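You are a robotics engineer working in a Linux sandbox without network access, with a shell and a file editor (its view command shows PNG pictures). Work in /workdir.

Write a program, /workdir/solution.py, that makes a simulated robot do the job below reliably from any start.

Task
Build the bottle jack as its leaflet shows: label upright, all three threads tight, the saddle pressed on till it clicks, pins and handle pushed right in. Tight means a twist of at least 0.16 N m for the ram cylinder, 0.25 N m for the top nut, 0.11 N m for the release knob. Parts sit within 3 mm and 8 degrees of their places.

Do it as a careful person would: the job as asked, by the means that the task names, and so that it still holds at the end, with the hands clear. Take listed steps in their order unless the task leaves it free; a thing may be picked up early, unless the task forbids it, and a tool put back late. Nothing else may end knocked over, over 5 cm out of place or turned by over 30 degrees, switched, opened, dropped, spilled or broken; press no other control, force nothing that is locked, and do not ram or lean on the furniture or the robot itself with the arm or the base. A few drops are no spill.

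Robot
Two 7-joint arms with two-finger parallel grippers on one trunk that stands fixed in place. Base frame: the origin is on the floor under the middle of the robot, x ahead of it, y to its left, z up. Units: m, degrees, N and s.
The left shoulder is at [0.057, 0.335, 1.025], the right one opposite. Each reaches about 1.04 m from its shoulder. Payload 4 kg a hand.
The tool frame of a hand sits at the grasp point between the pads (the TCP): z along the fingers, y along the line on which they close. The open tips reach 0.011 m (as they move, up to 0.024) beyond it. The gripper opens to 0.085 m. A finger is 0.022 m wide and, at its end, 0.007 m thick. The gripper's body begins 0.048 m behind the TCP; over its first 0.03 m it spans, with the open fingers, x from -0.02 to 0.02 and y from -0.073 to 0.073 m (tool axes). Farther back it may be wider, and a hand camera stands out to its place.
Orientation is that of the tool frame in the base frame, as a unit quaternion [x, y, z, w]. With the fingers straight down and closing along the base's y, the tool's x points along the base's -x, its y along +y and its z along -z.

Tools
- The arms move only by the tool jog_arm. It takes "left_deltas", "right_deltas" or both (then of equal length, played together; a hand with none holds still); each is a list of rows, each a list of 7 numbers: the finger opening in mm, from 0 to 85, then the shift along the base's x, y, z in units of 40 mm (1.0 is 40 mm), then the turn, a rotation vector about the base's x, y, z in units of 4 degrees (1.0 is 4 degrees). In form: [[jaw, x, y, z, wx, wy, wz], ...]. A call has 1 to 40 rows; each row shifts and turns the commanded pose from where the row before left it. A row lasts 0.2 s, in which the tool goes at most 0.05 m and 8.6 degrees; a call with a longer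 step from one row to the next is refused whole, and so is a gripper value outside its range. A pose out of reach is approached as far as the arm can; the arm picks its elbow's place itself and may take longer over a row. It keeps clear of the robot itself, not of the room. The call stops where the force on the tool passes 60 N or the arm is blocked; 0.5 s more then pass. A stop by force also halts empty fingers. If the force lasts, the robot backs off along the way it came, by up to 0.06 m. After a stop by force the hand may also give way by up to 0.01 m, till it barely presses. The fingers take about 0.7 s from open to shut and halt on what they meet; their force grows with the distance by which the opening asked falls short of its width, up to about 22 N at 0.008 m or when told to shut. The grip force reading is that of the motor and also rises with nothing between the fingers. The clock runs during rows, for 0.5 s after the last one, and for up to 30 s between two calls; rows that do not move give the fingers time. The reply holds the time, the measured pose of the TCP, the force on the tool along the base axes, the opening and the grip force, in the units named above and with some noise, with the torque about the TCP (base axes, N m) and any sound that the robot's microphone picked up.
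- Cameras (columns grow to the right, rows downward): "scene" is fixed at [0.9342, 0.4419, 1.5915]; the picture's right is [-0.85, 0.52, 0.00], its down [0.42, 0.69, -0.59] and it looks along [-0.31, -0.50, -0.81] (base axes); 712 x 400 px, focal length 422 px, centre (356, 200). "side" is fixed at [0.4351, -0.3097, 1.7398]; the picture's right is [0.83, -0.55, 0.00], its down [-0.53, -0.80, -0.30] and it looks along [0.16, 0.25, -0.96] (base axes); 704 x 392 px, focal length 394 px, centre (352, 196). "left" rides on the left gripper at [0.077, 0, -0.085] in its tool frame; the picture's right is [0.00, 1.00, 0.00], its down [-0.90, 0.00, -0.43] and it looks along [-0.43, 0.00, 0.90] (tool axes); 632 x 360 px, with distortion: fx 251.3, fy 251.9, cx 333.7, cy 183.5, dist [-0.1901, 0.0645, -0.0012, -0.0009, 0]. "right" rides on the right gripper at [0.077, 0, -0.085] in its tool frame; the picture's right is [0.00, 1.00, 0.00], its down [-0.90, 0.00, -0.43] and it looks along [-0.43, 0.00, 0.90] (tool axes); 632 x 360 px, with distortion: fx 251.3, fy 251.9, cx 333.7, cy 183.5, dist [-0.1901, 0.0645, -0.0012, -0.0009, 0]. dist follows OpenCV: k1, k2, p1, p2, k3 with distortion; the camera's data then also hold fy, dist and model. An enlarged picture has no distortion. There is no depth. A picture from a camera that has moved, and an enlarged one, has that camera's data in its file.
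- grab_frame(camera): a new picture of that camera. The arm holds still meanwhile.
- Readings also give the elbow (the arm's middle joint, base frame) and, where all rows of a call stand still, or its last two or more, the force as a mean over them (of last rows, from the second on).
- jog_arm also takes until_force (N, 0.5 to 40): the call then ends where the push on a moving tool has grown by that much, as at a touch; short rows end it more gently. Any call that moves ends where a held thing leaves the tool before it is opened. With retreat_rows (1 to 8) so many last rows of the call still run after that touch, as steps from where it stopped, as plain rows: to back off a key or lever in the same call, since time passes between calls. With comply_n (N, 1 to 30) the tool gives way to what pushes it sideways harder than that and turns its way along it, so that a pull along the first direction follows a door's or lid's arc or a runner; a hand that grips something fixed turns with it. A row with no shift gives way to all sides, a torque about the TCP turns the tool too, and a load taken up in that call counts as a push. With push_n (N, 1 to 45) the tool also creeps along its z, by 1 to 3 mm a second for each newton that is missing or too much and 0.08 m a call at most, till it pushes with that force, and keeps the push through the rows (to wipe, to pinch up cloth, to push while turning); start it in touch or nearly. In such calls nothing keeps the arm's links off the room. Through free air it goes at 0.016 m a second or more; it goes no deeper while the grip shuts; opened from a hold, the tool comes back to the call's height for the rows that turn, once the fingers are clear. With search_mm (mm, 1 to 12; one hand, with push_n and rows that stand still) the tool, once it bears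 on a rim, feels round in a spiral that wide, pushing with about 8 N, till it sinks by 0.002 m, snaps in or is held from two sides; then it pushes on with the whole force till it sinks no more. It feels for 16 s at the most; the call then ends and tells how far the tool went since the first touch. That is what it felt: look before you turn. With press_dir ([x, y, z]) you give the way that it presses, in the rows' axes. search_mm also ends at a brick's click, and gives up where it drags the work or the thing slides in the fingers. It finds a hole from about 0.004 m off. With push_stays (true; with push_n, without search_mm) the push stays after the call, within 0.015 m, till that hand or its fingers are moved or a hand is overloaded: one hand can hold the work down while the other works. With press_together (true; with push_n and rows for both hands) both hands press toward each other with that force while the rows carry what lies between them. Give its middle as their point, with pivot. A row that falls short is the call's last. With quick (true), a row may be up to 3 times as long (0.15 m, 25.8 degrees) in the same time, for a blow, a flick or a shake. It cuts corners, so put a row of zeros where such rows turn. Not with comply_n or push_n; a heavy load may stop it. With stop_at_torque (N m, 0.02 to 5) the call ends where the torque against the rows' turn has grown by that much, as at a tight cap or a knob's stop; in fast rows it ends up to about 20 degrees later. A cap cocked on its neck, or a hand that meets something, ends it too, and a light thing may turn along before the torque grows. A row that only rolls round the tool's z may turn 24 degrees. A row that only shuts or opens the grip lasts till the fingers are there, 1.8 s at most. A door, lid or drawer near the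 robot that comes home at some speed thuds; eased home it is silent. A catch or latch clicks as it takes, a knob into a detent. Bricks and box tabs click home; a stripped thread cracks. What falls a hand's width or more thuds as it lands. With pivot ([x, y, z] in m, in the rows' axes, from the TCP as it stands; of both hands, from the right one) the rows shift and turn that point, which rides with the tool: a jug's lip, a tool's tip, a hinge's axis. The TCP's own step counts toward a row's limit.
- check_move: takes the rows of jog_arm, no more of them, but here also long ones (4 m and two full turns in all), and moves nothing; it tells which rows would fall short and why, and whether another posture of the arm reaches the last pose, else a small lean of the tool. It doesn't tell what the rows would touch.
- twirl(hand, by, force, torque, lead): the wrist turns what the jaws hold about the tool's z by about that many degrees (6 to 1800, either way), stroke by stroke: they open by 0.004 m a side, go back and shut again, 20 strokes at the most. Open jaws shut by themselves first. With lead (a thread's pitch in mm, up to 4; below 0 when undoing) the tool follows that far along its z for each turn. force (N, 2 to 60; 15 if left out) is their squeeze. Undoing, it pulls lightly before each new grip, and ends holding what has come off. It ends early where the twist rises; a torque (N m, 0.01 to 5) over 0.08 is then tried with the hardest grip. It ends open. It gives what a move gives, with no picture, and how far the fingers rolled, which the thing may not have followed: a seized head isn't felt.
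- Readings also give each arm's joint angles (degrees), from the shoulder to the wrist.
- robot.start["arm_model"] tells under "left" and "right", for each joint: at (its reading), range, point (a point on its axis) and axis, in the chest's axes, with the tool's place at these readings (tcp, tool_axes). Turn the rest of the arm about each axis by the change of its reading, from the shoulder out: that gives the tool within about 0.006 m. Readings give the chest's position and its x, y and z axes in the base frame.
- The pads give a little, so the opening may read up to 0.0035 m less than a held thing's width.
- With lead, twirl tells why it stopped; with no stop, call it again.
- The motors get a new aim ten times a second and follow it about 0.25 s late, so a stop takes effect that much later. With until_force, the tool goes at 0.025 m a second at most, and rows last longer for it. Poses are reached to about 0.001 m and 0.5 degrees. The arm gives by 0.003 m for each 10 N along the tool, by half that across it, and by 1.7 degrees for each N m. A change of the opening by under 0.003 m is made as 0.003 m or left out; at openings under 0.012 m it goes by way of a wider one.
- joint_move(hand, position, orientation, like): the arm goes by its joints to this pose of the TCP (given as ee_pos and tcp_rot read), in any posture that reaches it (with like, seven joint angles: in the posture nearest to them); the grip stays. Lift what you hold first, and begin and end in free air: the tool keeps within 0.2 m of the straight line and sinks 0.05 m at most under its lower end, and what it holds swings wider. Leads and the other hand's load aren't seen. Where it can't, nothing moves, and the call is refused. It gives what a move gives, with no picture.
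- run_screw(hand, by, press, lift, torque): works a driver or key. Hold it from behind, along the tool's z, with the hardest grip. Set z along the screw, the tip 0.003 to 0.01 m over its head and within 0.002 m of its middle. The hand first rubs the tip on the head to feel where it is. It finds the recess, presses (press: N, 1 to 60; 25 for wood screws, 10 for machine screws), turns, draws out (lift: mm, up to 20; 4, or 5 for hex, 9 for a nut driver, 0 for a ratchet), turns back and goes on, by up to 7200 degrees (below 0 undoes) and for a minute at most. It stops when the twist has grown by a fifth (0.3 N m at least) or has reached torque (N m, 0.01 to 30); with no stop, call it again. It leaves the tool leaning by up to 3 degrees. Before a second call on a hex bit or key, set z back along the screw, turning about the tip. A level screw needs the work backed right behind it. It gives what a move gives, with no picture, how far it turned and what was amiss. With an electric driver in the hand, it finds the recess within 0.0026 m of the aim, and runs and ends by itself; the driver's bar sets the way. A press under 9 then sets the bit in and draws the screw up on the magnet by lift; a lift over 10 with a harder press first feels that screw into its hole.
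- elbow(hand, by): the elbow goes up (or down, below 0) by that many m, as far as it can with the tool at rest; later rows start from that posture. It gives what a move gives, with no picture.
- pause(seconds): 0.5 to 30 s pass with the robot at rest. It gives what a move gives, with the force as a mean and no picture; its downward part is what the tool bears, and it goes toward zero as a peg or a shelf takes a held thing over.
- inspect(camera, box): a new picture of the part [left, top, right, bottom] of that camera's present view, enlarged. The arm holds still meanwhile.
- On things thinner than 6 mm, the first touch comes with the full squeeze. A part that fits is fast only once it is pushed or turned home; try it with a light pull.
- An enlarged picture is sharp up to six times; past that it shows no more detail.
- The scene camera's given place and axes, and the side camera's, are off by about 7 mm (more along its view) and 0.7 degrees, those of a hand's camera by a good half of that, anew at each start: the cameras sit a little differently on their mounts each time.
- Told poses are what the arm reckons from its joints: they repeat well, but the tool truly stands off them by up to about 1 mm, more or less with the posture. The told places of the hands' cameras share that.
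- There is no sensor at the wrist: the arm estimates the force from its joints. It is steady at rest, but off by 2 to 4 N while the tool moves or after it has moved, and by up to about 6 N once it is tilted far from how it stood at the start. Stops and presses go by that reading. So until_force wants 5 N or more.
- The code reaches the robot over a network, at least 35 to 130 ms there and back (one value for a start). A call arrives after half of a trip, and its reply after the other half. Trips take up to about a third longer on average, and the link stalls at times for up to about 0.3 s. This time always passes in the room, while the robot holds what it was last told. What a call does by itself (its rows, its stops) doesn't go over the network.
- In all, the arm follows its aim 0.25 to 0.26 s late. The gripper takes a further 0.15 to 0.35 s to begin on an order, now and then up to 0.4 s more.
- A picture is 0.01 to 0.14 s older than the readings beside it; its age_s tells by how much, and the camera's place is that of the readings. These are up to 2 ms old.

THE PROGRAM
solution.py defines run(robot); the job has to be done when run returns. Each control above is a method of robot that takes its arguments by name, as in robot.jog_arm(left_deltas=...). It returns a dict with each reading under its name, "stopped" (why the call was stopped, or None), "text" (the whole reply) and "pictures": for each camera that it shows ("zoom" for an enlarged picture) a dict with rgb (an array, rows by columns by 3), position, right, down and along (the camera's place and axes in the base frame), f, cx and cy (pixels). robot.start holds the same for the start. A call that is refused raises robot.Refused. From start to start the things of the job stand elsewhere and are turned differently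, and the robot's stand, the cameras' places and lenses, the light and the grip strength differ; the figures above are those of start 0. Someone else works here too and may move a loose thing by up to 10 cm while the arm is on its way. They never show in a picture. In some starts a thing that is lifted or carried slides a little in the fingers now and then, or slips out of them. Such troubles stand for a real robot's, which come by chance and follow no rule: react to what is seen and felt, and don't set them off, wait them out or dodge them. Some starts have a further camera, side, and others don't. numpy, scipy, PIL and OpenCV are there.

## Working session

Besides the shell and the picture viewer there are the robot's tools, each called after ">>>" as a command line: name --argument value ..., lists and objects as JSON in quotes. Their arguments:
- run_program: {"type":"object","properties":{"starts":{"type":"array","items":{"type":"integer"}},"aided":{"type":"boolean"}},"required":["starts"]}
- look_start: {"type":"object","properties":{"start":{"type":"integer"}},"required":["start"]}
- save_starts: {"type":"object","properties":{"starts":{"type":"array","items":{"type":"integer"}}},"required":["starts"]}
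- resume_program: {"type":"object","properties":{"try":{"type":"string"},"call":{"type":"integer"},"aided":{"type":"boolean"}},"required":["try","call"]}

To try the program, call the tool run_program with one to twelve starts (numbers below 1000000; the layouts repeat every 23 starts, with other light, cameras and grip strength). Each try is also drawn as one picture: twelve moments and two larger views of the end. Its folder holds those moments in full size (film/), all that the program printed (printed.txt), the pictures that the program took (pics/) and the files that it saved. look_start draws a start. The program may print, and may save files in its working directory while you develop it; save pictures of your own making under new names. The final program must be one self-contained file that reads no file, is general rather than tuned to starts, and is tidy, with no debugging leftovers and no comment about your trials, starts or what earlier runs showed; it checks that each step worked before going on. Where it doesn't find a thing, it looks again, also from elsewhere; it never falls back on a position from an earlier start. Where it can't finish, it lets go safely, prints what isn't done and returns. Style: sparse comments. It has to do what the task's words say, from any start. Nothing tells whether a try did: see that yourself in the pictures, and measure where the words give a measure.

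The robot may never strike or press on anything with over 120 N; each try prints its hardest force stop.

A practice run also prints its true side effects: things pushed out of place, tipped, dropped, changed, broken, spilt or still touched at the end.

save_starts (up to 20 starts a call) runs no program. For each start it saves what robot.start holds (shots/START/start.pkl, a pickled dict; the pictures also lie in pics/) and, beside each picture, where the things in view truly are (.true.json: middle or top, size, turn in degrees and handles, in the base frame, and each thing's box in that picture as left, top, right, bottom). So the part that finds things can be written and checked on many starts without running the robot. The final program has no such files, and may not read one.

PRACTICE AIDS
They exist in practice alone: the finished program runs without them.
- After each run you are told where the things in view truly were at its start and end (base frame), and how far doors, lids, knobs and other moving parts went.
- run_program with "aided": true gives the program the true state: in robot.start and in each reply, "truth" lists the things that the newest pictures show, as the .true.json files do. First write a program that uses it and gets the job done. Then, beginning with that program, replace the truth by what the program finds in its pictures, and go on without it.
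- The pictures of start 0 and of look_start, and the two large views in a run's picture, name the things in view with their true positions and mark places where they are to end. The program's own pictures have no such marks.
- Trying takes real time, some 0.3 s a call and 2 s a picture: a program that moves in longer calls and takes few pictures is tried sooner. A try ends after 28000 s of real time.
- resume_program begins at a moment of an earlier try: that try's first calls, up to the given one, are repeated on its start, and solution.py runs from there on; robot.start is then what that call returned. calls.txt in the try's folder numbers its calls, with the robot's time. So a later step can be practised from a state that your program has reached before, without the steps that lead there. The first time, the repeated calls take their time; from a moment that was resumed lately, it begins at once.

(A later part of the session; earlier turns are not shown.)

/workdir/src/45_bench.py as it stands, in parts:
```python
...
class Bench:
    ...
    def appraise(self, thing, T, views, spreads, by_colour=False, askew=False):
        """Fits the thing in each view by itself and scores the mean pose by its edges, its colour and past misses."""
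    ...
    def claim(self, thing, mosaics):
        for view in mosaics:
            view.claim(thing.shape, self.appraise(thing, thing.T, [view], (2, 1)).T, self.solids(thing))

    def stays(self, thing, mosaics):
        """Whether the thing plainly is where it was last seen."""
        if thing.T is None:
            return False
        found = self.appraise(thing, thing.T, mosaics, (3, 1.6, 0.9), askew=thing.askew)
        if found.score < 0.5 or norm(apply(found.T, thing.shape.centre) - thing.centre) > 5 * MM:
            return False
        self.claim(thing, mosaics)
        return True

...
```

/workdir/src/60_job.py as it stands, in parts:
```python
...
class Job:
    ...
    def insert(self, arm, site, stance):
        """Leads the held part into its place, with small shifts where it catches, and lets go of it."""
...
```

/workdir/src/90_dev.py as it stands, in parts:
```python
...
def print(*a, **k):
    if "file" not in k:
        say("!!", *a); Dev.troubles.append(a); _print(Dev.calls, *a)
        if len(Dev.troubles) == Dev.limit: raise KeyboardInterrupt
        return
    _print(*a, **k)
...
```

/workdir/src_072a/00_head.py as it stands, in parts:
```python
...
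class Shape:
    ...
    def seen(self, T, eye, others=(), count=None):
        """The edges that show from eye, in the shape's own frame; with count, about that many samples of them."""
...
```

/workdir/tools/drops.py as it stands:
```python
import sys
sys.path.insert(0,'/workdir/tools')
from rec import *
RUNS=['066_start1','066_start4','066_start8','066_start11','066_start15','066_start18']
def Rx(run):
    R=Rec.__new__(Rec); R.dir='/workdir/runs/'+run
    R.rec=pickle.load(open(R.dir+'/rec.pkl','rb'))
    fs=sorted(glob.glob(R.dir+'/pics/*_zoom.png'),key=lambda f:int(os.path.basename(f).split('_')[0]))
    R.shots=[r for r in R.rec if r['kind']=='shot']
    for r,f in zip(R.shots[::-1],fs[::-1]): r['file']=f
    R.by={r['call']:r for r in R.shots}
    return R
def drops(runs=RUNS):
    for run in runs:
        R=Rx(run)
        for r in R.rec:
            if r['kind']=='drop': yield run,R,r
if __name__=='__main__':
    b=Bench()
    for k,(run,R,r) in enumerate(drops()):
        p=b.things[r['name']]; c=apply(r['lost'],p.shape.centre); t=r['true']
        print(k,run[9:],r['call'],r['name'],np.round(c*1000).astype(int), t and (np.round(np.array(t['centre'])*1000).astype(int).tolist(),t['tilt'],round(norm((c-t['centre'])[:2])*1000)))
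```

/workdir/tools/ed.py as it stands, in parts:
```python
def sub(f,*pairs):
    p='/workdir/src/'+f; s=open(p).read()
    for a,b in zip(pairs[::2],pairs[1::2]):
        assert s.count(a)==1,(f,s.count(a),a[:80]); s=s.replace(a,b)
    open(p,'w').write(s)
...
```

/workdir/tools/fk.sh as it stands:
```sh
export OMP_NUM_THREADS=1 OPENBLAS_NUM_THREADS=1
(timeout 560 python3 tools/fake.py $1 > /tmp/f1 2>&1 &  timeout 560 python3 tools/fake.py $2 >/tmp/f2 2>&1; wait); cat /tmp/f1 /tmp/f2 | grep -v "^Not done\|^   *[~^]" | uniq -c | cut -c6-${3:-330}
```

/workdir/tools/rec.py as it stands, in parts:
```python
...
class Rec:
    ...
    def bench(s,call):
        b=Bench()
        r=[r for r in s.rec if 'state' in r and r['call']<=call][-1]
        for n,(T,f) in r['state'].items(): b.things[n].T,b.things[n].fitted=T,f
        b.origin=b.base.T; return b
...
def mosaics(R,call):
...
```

View /tmp/m.png

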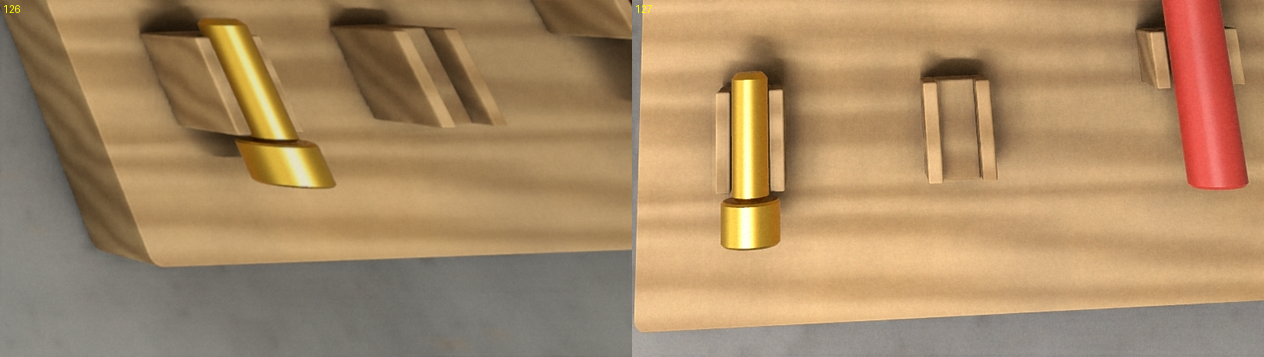

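>>> run_program --starts '[8,4]' --aided true

```text
start 8: the program ran to its end; ended at 910 s after 561 calls; force stops 0; side effects: none; picture: runs/073_start8/film.png
truly, at the start (base frame, m): tank o-ring middle [0.465, 0.191, 0.769], turned -96.0 degrees; oil tank middle [0.696, -0.006, 0.79], turned -179.0 degrees; jack ram middle [0.575, 0.276, 0.82], turned -96.0 degrees; wiper ring middle [0.487, 0.284, 0.769], turned -96.0 degrees; pump plunger middle [0.6, -0.177, 0.786], turned -88.0 degrees; pump lever middle [0.407, -0.05, 0.753], turned -65.0 degrees; clevis pin middle [0.479, -0.185, 0.775], turned -88.0 degrees; clevis pin middle [0.481, -0.243, 0.775], turned -88.0 degrees; jack handle middle [0.566, -0.309, 0.778], turned 2.0 degrees; ram cylinder middle [0.647, 0.382, 0.756], turned -12.0 degrees; top nut middle [0.557, 0.185, 0.771], turned -96.0 degrees; jack saddle middle [0.623, -0.107, 0.75], turned -88.0 degrees; release knob middle [0.68, -0.077, 0.753], turned -46.0 degrees; jack parts board middle [0.564, -0.244, 0.759], turned -88.0 degrees; jack base middle [0.589, 0.01, 0.788], turned -90.0 degrees; paste tin middle [0.559, 0.476, 0.749], turned -90.0 degrees
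truly, at the end (base frame, m): 
truly, parts that move: seal kit box left front ear turns from 90 (shut) to 0 (open) degrees: -0 at the start, -0 to -0 on the way, -0 at the end
done 0 calls 561 clock 881 real 1094

start 4: the program ran to its end; ended at 1052 s after 600 calls; force stops 0; side effects: none; picture: runs/073_start4/film.png
truly, at the start (base frame, m): tank o-ring middle [0.453, 0.137, 0.769], turned -78.0 degrees; oil tank middle [0.712, 0.039, 0.79], turned 175.0 degrees; jack ram middle [0.53, 0.253, 0.82], turned -78.0 degrees; wiper ring middle [0.444, 0.232, 0.769], turned -78.0 degrees; pump plunger middle [0.646, -0.254, 0.786], turned -96.0 degrees; pump lever middle [0.581, -0.282, 0.771], turned -96.0 degrees; clevis pin middle [0.524, -0.246, 0.775], turned -96.0 degrees; clevis pin middle [0.519, -0.304, 0.775], turned -96.0 degrees; jack handle middle [0.595, -0.38, 0.778], turned -6.0 degrees; ram cylinder middle [0.404, -0.051, 0.756], turned -177.0 degrees; top nut middle [0.4, 0.038, 0.753], turned -19.0 degrees; jack saddle middle [0.705, -0.261, 0.758], turned -96.0 degrees; release knob middle [0.685, -0.128, 0.753], turned 163.0 degrees; jack parts board middle [0.533, 0.2, 0.755], turned -78.0 degrees; jack base middle [0.589, -0.04, 0.788], turned -90.0 degrees; paste tin middle [0.559, 0.426, 0.749], turned -90.0 degrees
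truly, at the end (base frame, m): tank o-ring middle [0.453, 0.137, 0.769], turned -78.0 degrees; oil tank middle [0.712, 0.039, 0.79], turned 175.0 degrees; jack ram middle [0.53, 0.253, 0.82], turned -78.0 degrees; wiper ring middle [0.444, 0.232, 0.769], turned -78.0 degrees; pump plunger middle [0.464, -0.092, 0.78], turned -94.0 degrees; pump lever middle [0.48, -0.033, 0.753], turned -48.0 degrees; clevis pin middle [0.472, 0.05, 0.747], turned 101.0 degrees; clevis pin middle [0.519, -0.304, 0.775], turned -96.0 degrees; jack handle middle [0.409, -0.194, 0.75], turned 42.0 degrees; ram cylinder middle [0.404, -0.051, 0.756], turned -177.0 degrees; top nut middle [0.4, 0.038, 0.753], turned -19.0 degrees; jack saddle middle [0.705, -0.261, 0.758], turned -96.0 degrees; release knob middle [0.619, -0.16, 0.749], turned 164.0 degrees; jack parts board middle [0.533, 0.2, 0.755], turned -78.0 degrees; jack parts board middle [0.601, -0.316, 0.759], turned -96.0 degrees; jack base middle [0.589, -0.04, 0.788], turned -90.0 degrees
truly, parts that move: seal kit box left front ear turns from 90 (shut) to 0 (open) degrees: -0 at the start, -0 to -0 on the way, -0 at the end
done 0 calls 600 clock 1016 real 1202
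```

```bash
cd /workdir && for r in 073_start8 073_start4; do sed -n '26,200p' runs/$r/log.txt | grep -v "identify.* 0 \|squeeze\|load\|let go\|PLAN\|spot" | cut -c1-170; echo; done
```

```text
 130   151 survey 22s missing []
 130   151 before post pin [460.8   4.4 746.8]
 146   207  NUDGE post pin [460.8   4.4 746.8] [478.6  74.7 747.1]
 181   241  identify post pin 0.65  rough [0.54, 0.36, 0.26, 0.24] zoom [0.65] [473.1  67.2 746.8] yaw -4 t84 e[-0.9  0.2 -0.2] y-97 t154
 189   241 survey 32s missing []
 189   241 after post pin [473.1  67.2 746.8]
 242   325  identify post pin 0.62  rough [0.5, 0.48] zoom [0.62] [473.1  67.6 746.8] yaw -4 t85 e[-0.9  0.6 -0.2] y-97 t154
 252   325 survey 81s missing []
 252   325 before plunger [461.4   4.8 780. ]
 263   391  NUDGE plunger [461.4   4.8 780. ] [411.6  54.8 779.7]
 296   424  identify plunger 0.63  rough [0.58, 0.57, 0.39, 0.34] zoom [0.63] [412.8  49.8 780. ] yaw 6 t0 e[-2.2  0.8 -0. ] y-83 t0
 304   424 survey 81s missing []
 304   424 after plunger [412.8  49.8 780. ]
 304   424 before release knob [677.7 -76.2 753.5]
 320   499  NUDGE release knob [677.7 -76.2 753.5] [ 699.4 -105.8  753.7]
 356   532  identify post pin 0.7  rough [0.47, 0.47] zoom [0.7] [473.   67.5 746.7] yaw -4 t85 
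 374   532  identify release knob 0.55  rough [0.6, 0.5, 0.46, 0.45] zoom [0.55] [ 693.4 -127.9  753.5] yaw 180 t180 
 382   532 survey 107s missing ['plunger']
 382   532 after release knob [ 693.4 -127.9  753.5]
 382   532 before lever [405.5 -50.  752.7]
 396   621  NUDGE lever [405.5 -50.  752.7] [477.6 -50.3 752.7]
 427   647  identify lever 0.66  rough [0.5, 0.41, 0.33, 0.32] zoom [0.66] [465.4 -35.9 752.7] yaw 33 t0 
 437   647  identify plunger 0.63  rough [0.58, 0.55, 0.36, 0.34] zoom [0.63] [413.1  50.1 780. ] yaw 7 t0 
 445   647 survey 214s missing []
 445   647 after lever [465.4 -35.9 752.7]
 504   787  identify handle 0.62  rough [0.74, 0.46, 0.4, 0.34] zoom [0.62] [402.6 -75.5 749.3] yaw 93 t89 
 504   787 survey 57s missing []
 504   787 before handle [402.6 -75.5 749.3]
 516   845  NUDGE handle [402.6 -75.5 749.3] [ 393.9 -110.4  749.5]
 553   881  identify handle 0.67  rough [0.73, 0.53, 0.41, 0.32] zoom [0.67] [403.4 -85.4 749.3] yaw 98 t89 
 561   881 survey 50s missing []
 561   881 after handle [403.4 -85.4 749.3]

 125   137  identify post pin 0.67  rough [0.44, 0.27, 0.24, 0.18] zoom [0.67] [480.4  -6.4 746.8] yaw -0 t85 e[-1.6 -0.4 -0.2] y90 t6
 129   137 survey 24s missing []
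 129   137 before post pin [480.4  -6.4 746.8]
 148   204  NUDGE post pin [480.4  -6.4 746.8] [498.  64. 747.]
 188   246  identify post pin 0.67  rough [0.51, 0.28, 0.26, 0.2] zoom [0.67] [470.7  49.6 746.8] yaw 34 t85 e[-1.3 -0.4 -0.2] y101 t77
 196   246 survey 35s missing []
 196   246 after post pin [470.7  49.6 746.8]
 251   338  identify plunger 0.6  rough [0.67, 0.61, 0.61, 0.42] zoom [0.6] [481.2 -27.2 780. ] yaw -0 t0 e[-0.8 -0.2  0. ] y-90 t0
 259   338 survey 76s missing []
 259   338 before plunger [481.2 -27.2 780. ]
 268   396  NUDGE plunger [481.2 -27.2 780. ] [462.7 -97.5 779.7]
 303   438  identify plunger 0.63  rough [0.55, 0.49, 0.34, 0.33] zoom [0.63] [462.4 -92.4 780. ] yaw -4 t0 e[-1.6 -0.4  0. ] y-94 t0
 311   438 survey 79s missing []
 311   438 after plunger [462.4 -92.4 780. ]
 311   438 before release knob [ 683.  -128.1  753.5]
 326   518  NUDGE release knob [ 683.  -128.1  753.5] [ 616.2 -157.1  753.2]
 359   550  identify release knob 0.51  rough [0.56, 0.41, 0.37, 0.36] zoom [0.51] [ 616.8 -159.7  750. ] yaw 23 t62 e[-2.2  0.3  1. ] y164 t60
 361   550  identify release knob 0.57 askew rough [0.6, 0.41, 0.41, 0.38] zoom [0.57] [ 617.1 -160.1  748.9] yaw 29 t60 e[-1.9 -0.1 -0.1] y164 t60
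 361   550 survey 37s missing []
 361   550 after release knob [ 617.1 -160.1  748.9]
 425   672  identify post pin 0.65  rough [0.48, 0.42] zoom [0.65] [470.6  49.6 746.7] yaw 34 t85 e[-1.4 -0.4 -0.3] y101 t77
 427   672  identify lever 0.65  rough [0.55, 0.42, 0.41, 0.37] zoom [0.65] [480.7 -27.  752.7] yaw 29 t0 e[-1.3  0.  -0.3] y-60 t0
 429   672  identify release knob 0.46  rough [0.44, 0.31, 0.28, 0.27] zoom [0.46] [ 615.8 -160.1  749.9] yaw 23 t62 e[-3.2 -0.1  0.9] y164 t60
 437   672 survey 171s missing []
 437   672 before lever [480.7 -27.  752.7]
 451   764  NUDGE lever [480.7 -27.  752.7] [485.5 -63.2 752.8]
 476   773  identify release knob 0.46  rough [0.49, 0.15] zoom [0.46] [ 616.4 -159.9  749.9] yaw 23 t62 e[-2.6  0.1  0.9] y164 t60
 478   773  identify lever 0.68  rough [0.61, 0.51, 0.45, 0.42] zoom [0.68] [479.  -33.  752.7] yaw 42 t0 e[-1.  -0.  -0.3] y-48 t0
 486   773 survey 143s missing []
 486   773 after lever [479.  -33.  752.7]
 544   903  identify handle 0.71  rough [0.79, 0.5, 0.44, 0.4] zoom [0.71] [ 401.2 -188.7  749.3] yaw 30 t89 e[-1.8 -0.7 -0.7] y30 t13
 544   903 survey 45s missing []
 544   903 before handle [ 401.2 -188.7  749.3]
 562   979  NUDGE handle [ 401.2 -188.7  749.3] [ 436.7 -188.9  748.9]
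 596  1016  identify handle 0.75  rough [0.73, 0.58, 0.5, 0.46] zoom [0.75] [ 407.9 -194.3  749.3] yaw 42 t89 e[-1.1 -0.3 -0.7] y42 t13
 600  1016  identify handle 0.82 askew rough [0.68, 0.56, 0.53, 0.52] zoom [0.48, 0.82] [ 407.8 -194.2  751.7] yaw -124 t91 e[-1.2 -0.2  1.7] y42 t13
 600  1016 survey 54s missing []
 600  1016 after handle [ 407.8 -194.2  751.7]
```

```bash
cd /workdir && cat > /tmp/t.py <<'E'
import sys; sys.path.insert(0,'/workdir/tools')
from drops import *
for run in ('073_start8','073_start4'):
    R=Rx(run); sv=[r for r in R.rec if r['kind']=='survey'][1:]
    for r in sv[:5]:
        b=R.bench(r['call']); mos=mosaics(R,r['call']+18); out=[]
        for p in b.parts:
            if p.T is not None:
                f=b.appraise(p,p.T,mos,(3,1.6,.9)); out.append(f"{p.name.split()[-1][:5]} {f.score:.2f}/{f.length/p.shape.radius:.1f}")
        print(run,r['call'],*out)
E
export OMP_NUM_THREADS=1 OPENBLAS_NUM_THREADS=1; python3 /tmp/t.py; cat tools/surveytest.py | head -30
```

```text
073_start8 108 knob 0.70/17.1 O-rin 0.78/23.8 cylin 0.58/9.6 tank 0.84/23.0 ram 0.59/3.1 nut 0.75/45.7 ring 0.87/10.5 saddl 0.70/20.0 plung 0.60/11.5 lever 0.65/3.1 pin 0.65/14.4 handl 0.82/7.8
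073_start8 159 knob 0.70/10.3 O-rin 0.83/23.9 cylin 0.63/11.1 tank 0.78/19.5 ram 0.79/4.9 nut 0.77/46.4 ring 0.87/11.6 saddl 0.58/20.0 plung 0.54/13.3 lever 0.53/18.9 pin 0.65/14.3 handl 0.79/9.7
073_start8 222 knob 0.72/17.9 O-rin 0.77/23.4 cylin 0.52/9.4 tank 0.83/23.6 ram 0.66/3.1 nut 0.73/46.8 ring 0.92/11.0 saddl 0.72/19.7 lever 0.56/18.8 pin 0.50/15.0 pin 0.68/13.6 handl 0.81/8.1
073_start8 276 knob 0.66/17.2 O-rin 0.76/23.7 cylin 0.60/14.4 tank 0.81/21.0 ram 0.67/6.4 nut 0.76/48.0 ring 0.75/21.6 saddl 0.66/20.1 lever 0.64/17.7 pin 0.52/14.5 pin 0.62/14.9 handl 0.80/9.7
073_start8 334 O-rin 0.78/23.8 cylin 0.58/9.6 tank 0.84/22.9 ram 0.57/3.1 nut 0.75/45.7 ring 0.85/10.9 saddl 0.72/20.0 plung 0.26/0.3 lever 0.63/3.4 pin 0.47/14.8 pin 0.67/13.9 handl 0.82/7.8
073_start4 103 knob 0.75/17.5 O-rin 0.67/21.6 cylin 0.63/1.5 tank 0.80/22.9 ram 0.77/2.9 nut 0.53/7.2 ring 0.89/13.7 saddl 0.74/20.3 plung 0.64/12.0 lever 0.59/18.5 pin 0.66/9.4 handl 0.83/5.6
073_start4 164 knob 0.73/17.4 O-rin 0.77/23.4 cylin 0.59/15.9 tank 0.68/12.7 ram 0.77/4.8 nut 0.64/43.5 ring 0.72/21.6 saddl 0.62/18.4 plung 0.60/13.6 lever 0.57/19.4 pin 0.67/13.9 handl 0.76/6.9
073_start4 231 knob 0.76/17.6 O-rin 0.73/23.8 cylin 0.67/15.8 tank 0.78/23.7 ram 0.78/3.1 nut 0.68/43.9 ring 0.91/16.3 saddl 0.73/20.4 lever 0.60/18.9 pin 0.65/14.8 pin 0.69/11.3 handl 0.81/6.0
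073_start4 283 knob 0.76/17.4 O-rin 0.74/23.6 cylin 0.68/15.1 tank 0.77/22.2 ram 0.71/7.6 nut 0.69/45.3 ring 0.72/21.0 saddl 0.68/20.4 lever 0.58/18.9 pin 0.53/14.8 pin 0.66/14.1 handl 0.78/9.9
073_start4 339 O-rin 0.67/21.1 cylin 0.64/1.9 tank 0.80/22.9 ram 0.78/3.0 nut 0.51/5.9 ring 0.88/14.9 saddl 0.78/20.2 plung 0.69/12.9 lever 0.59/18.4 pin 0.55/14.4 pin 0.66/8.5 handl 0.83/5.5
import sys,time
sys.path.insert(0,'/workdir/tools')
from droptest import *
exec(open('/workdir/tools/truthmap.py').readline())
for run in sys.argv[1:]:
    R=Rx(run); c=[r['call'] for r in R.rec if r['kind']=='mosaic'][1]; end=[r['call'] for r in R.rec if r['kind']=='spot'or r['kind']=='base'][0]
    mos=mosaics(R,c); b=Bench(); arms=[FakeArm(R,c,j) for j in (0,1)]
    for a,m,n in zip(arms,mos,('left','right')):
        a.calls=[k for k in R.by if c-18<=k<min(end,c+60) and R.by[k]['arm']==n]; a.overlook=lambda *_,m=m:m; a.white=m.white
    t0=time.time(); b.survey(arms,b.parts[0],LIKELY); tr=[t for k in R.by if c-18<=k<=c for t in R.by[k]['truth']]; out=[]
    for p in b.things.values():
        ts=[t for t in tr if t['name']==NAMES.get(p.name,p.name)]
        if p.T is None: out.append(p.name+' NONE'); continue
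        e=min([norm((p.centre-t['centre'])[:2]) for t in ts] or [0])*1000
        if e>3.5: out.append(f'{p.name} {e:.0f} {p.centre.round(3)}')
    print(run,f'{time.time()-t0:.0f}s',out,flush=True)
```

```bash
cd /workdir && cat > /tmp/e.py <<'E'
import sys; sys.path.insert(0,'tools')
from ed import *
sub('45_bench.py','''        """Whether the thing plainly is where it was last seen."""''','''        """Whether the thing plainly is where it was last seen, or that place is out of sight."""''',
'''            return False
        self.claim(thing, mosaics)
        return True
''','''            return found.length < 4 * thing.shape.radius
        self.claim(thing, mosaics)
        return True
''')
E
python3 /tmp/e.py; export OMP_NUM_THREADS=1 OPENBLAS_NUM_THREADS=1; (timeout 570 python3 tools/surveytest.py 070_start58 070_start60 070_start62 070_start64 070_start66 070_start68 > /tmp/r1 2>&1 & timeout 570 python3 tools/surveytest.py 070_start59 070_start61 070_start63 070_start65 070_start67 070_start79 > /tmp/r2 2>&1; wait); cat /tmp/r1 /tmp/r2
```

```text
070_start58 48s []
070_start60 44s []
070_start62 48s ['seal board 441 [0.675 0.158 0.755]']
070_start64 120s ['seal board 396 [0.656 0.092 0.755]', 'release knob 4 [ 0.793 -0.335  0.754]', 'handle 4 [ 0.603 -0.368  0.778]']
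070_start66 44s ['pump board 535 [ 0.664 -0.304  0.759]']
070_start68 28s []
070_start59 57s []
070_start61 44s ['pump board 481 [ 0.538 -0.365  0.759]']
070_start63 50s []
070_start65 43s []
070_start67 63s []
070_start79 48s []
```

```bash
cd /workdir && sh tools/fk.sh "0 1 2 3 4 5 6 7 8 9 10" "11 12 13 14 15 16 17 18 19 20 21 22" 110
```

```text
 1 0 cpu 24s robot 872s calls 411 drag [-24. -28.] knob r30/30 2.5|O-ri l42/42 3.1|cyli l45/45 2.1|tank l
 1 1 cpu 28s robot 961s calls 439 drag [0. 0.] knob r15/15 1.1|O-ri l42/42 3.1|cyli> r0/0 6.3|cyli l45/45
 1 2 cpu 21s robot 779s calls 368 drag [0. 0.] knob r0/0 1.2|O-ri l42/42 3.1|cyli l45/45 2.5|tank l0/0 0.
 1 3 cpu 19s robot 791s calls 373 drag [0. 0.] knob r0/0 1.2|O-ri l42/42 3.1|cyli l45/45 1.9|tank l0/0 0.
 1 4 cpu 16s robot 797s calls 381 drag [0. 0.] knob r0/0 1.0|O-ri l42/42 3.1|cyli r45/45 2.4|tank l15/15 
 1 5 cpu 18s robot 851s calls 404 drag [-12.  -4.] knob r0/0 1.0|O-ri l42/42 3.1|cyli l30/60 2.7|tank l15
 1 6 cpu 23s robot 848s calls 401 drag [-8. 28.] knob r15/15 2.0|O-ri l42/42 3.1|cyli r45/45 1.9|tank l30
 1 7 cpu 21s robot 811s calls 389 drag [  0. -36.] knob r15/15 1.7|O-ri l42/42 3.1|cyli r45/45 2.1|tank r
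 1 8 cpu 21s robot 870s calls 406 drag [0. 0.] knob r15/15 1.1|O-ri l42/42 3.1|cyli l45/45 2.1|tank l15/1
 1 9 cpu 22s robot 878s calls 413 drag [-32. -12.] knob r0/0 1.2|O-ri l42/42 3.1|cyli l45/45 1.9|tank r30
 1 10 cpu 22s robot 898s calls 420 drag [-32. -12.] knob r30/30 1.7|O-ri l42/42 3.1|cyli l45/45 2.0|tank 
 1 11 cpu 22s robot 890s calls 406 drag [0. 0.] knob r0/0 1.0|O-ri l42/42 3.1|cyli l45/45 1.9|tank l15/15
 1 12 cpu 24s robot 917s calls 425 drag [-28. -20.] knob r0/0 1.1|O-ri l42/42 3.1|cyli l15/15 0.4|tank l1
 1 13 cpu 23s robot 802s calls 382 drag [0. 0.] knob r0/0 1.2|O-ri r42/42 3.1|cyli r45/45 1.9|tank l15/15
 1 14 cpu 18s robot 825s calls 388 drag [0. 0.] knob r0/0 1.0|O-ri l42/42 3.1|cyli l15/75 3.7|tank l15/15
 1 15 cpu 17s robot 800s calls 380 drag [0. 0.] knob r0/0 1.0|O-ri r42/42 3.1|cyli l45/45 2.7|tank l15/15
 1 16 cpu 17s robot 840s calls 402 drag [-20. -36.] knob r30/30 1.7|O-ri l42/42 3.1|cyli l45/45 1.9|tank 
 1 17 cpu 20s robot 822s calls 382 drag [0. 0.] knob r0/0 1.0|O-ri l42/42 3.1|cyli r45/45 1.9|tank l15/15
 1 18 cpu 23s robot 840s calls 396 drag [0. 0.] knob r15/15 1.3|O-ri l42/42 3.1|cyli l30/60 2.6|tank l15/
 1 19 cpu 25s robot 872s calls 397 drag [0. 0.] knob l15/15 1.1|O-ri l42/42 3.1|cyli r45/45 1.9|tank l15/
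 1 Traceback (most recent call last):
 1   File "/workdir/tools/fake.py", line 64, in <module>
 1     for k in map(int,sys.argv[1:]): go(k)
 1   File "/workdir/tools/fake.py", line 30, in go
 1     R=Fake(k); job=R.job=Job(R); b=job.bench; R.width=0
 1   File "/workdir/tools/fake.py", line 7, in __init__
 1     s.start=pickle.load(open(f'shots/{k}/start.pkl','rb')); s.r=dict(s.start); s.r['text']=''; s.time=
 1 FileNotFoundError: [Errno 2] No such file or directory: 'shots/20/start.pkl'
```

```bash
cd /workdir && grep -n "out of sight" src/45_bench.py && cp -r src src_074 && sh tools/mk.sh - exp/chaos.py && ls runs | tail -3 && df -h /workdir | tail -1
```

```text
119:        """Whether the thing plainly is where it was last seen, or that place is out of sight."""
2441 solution.py
072_start8
073_start4
073_start8
/dev/vda        252G   12G   70G  15% /
```

```bash
cd /workdir && ls && wc -l solution.py src/*.py && cat exp/chaos.py && diff -r src src_074 && echo same
```

```text
__pycache__
exp
final_071.py
lib0.py
pics
runs
shots
solution.py
src
src_047
src_056
src_057
src_062
src_065
src_066
src_067
src_069
src_070
src_071
src_072a
src_074
start0
tools
  2441 solution.py
   340 src/00_head.py
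    70 src/10_hand.py
    41 src/15_shapes.py
   247 src/20_vision.py
   287 src/30_arm.py
   224 src/40_parts.py
   316 src/45_bench.py
   239 src/50_plan.py
   490 src/60_job.py
   168 src/90_dev.py
  4863 total
Dev.limit = 22; Dev.chaos = None
@wrapm(Job, "travel")
def _(f, job, arm, postures, T):
    if Dev.chaos is None:
        Dev.rng = np.random.default_rng(int(abs(job.arms[0].mount[0, 3]) * 1e8) % 100000)
        Dev.chaos = set(Dev.rng.choice([p.name for p in job.bench.parts], 5, replace=False))
    if not arm.load or arm.load.name not in Dev.chaos: return f(job, arm, postures, T)
    Dev.chaos.remove(arm.load.name); job.park(arm.partner); rng = Dev.rng
    path = [arm.q, *find_route(arm, postures, job.bench.obstacles() + arm.partner.bulk(arm.partner.q))]
    qs = np.concatenate([np.linspace(p, q, int(np.abs(p - q).max() / 3) + 2) for p, q in zip(path, path[1:])])
    k = int(rng.uniform(0, 1) ** 1.5 * (len(qs) - 3))
    for q in path[1:]:
        if np.abs(qs - q).max(1).argmin() < k: arm.swing(q)
    if k: arm.swing(qs[k])
    way = unit(pos(arm.linkage.forward(qs[min(k + 2, len(qs) - 1)])[0][0]) - pos(arm.T)) * rng.uniform(0.1, 0.4); way[2] = max(way[2], 0)
    part, lost = arm.load, arm.T @ arm.held; arm.load = None; arm.jaw = min(arm.opening + 14, 85)
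    arm.jog([np.r_[way, 0, 0, 0]] * 3, None); part.vanish(lost); say("CHAOS", part.name, v3(part.last))
    raise Trouble("chaos")
same
```

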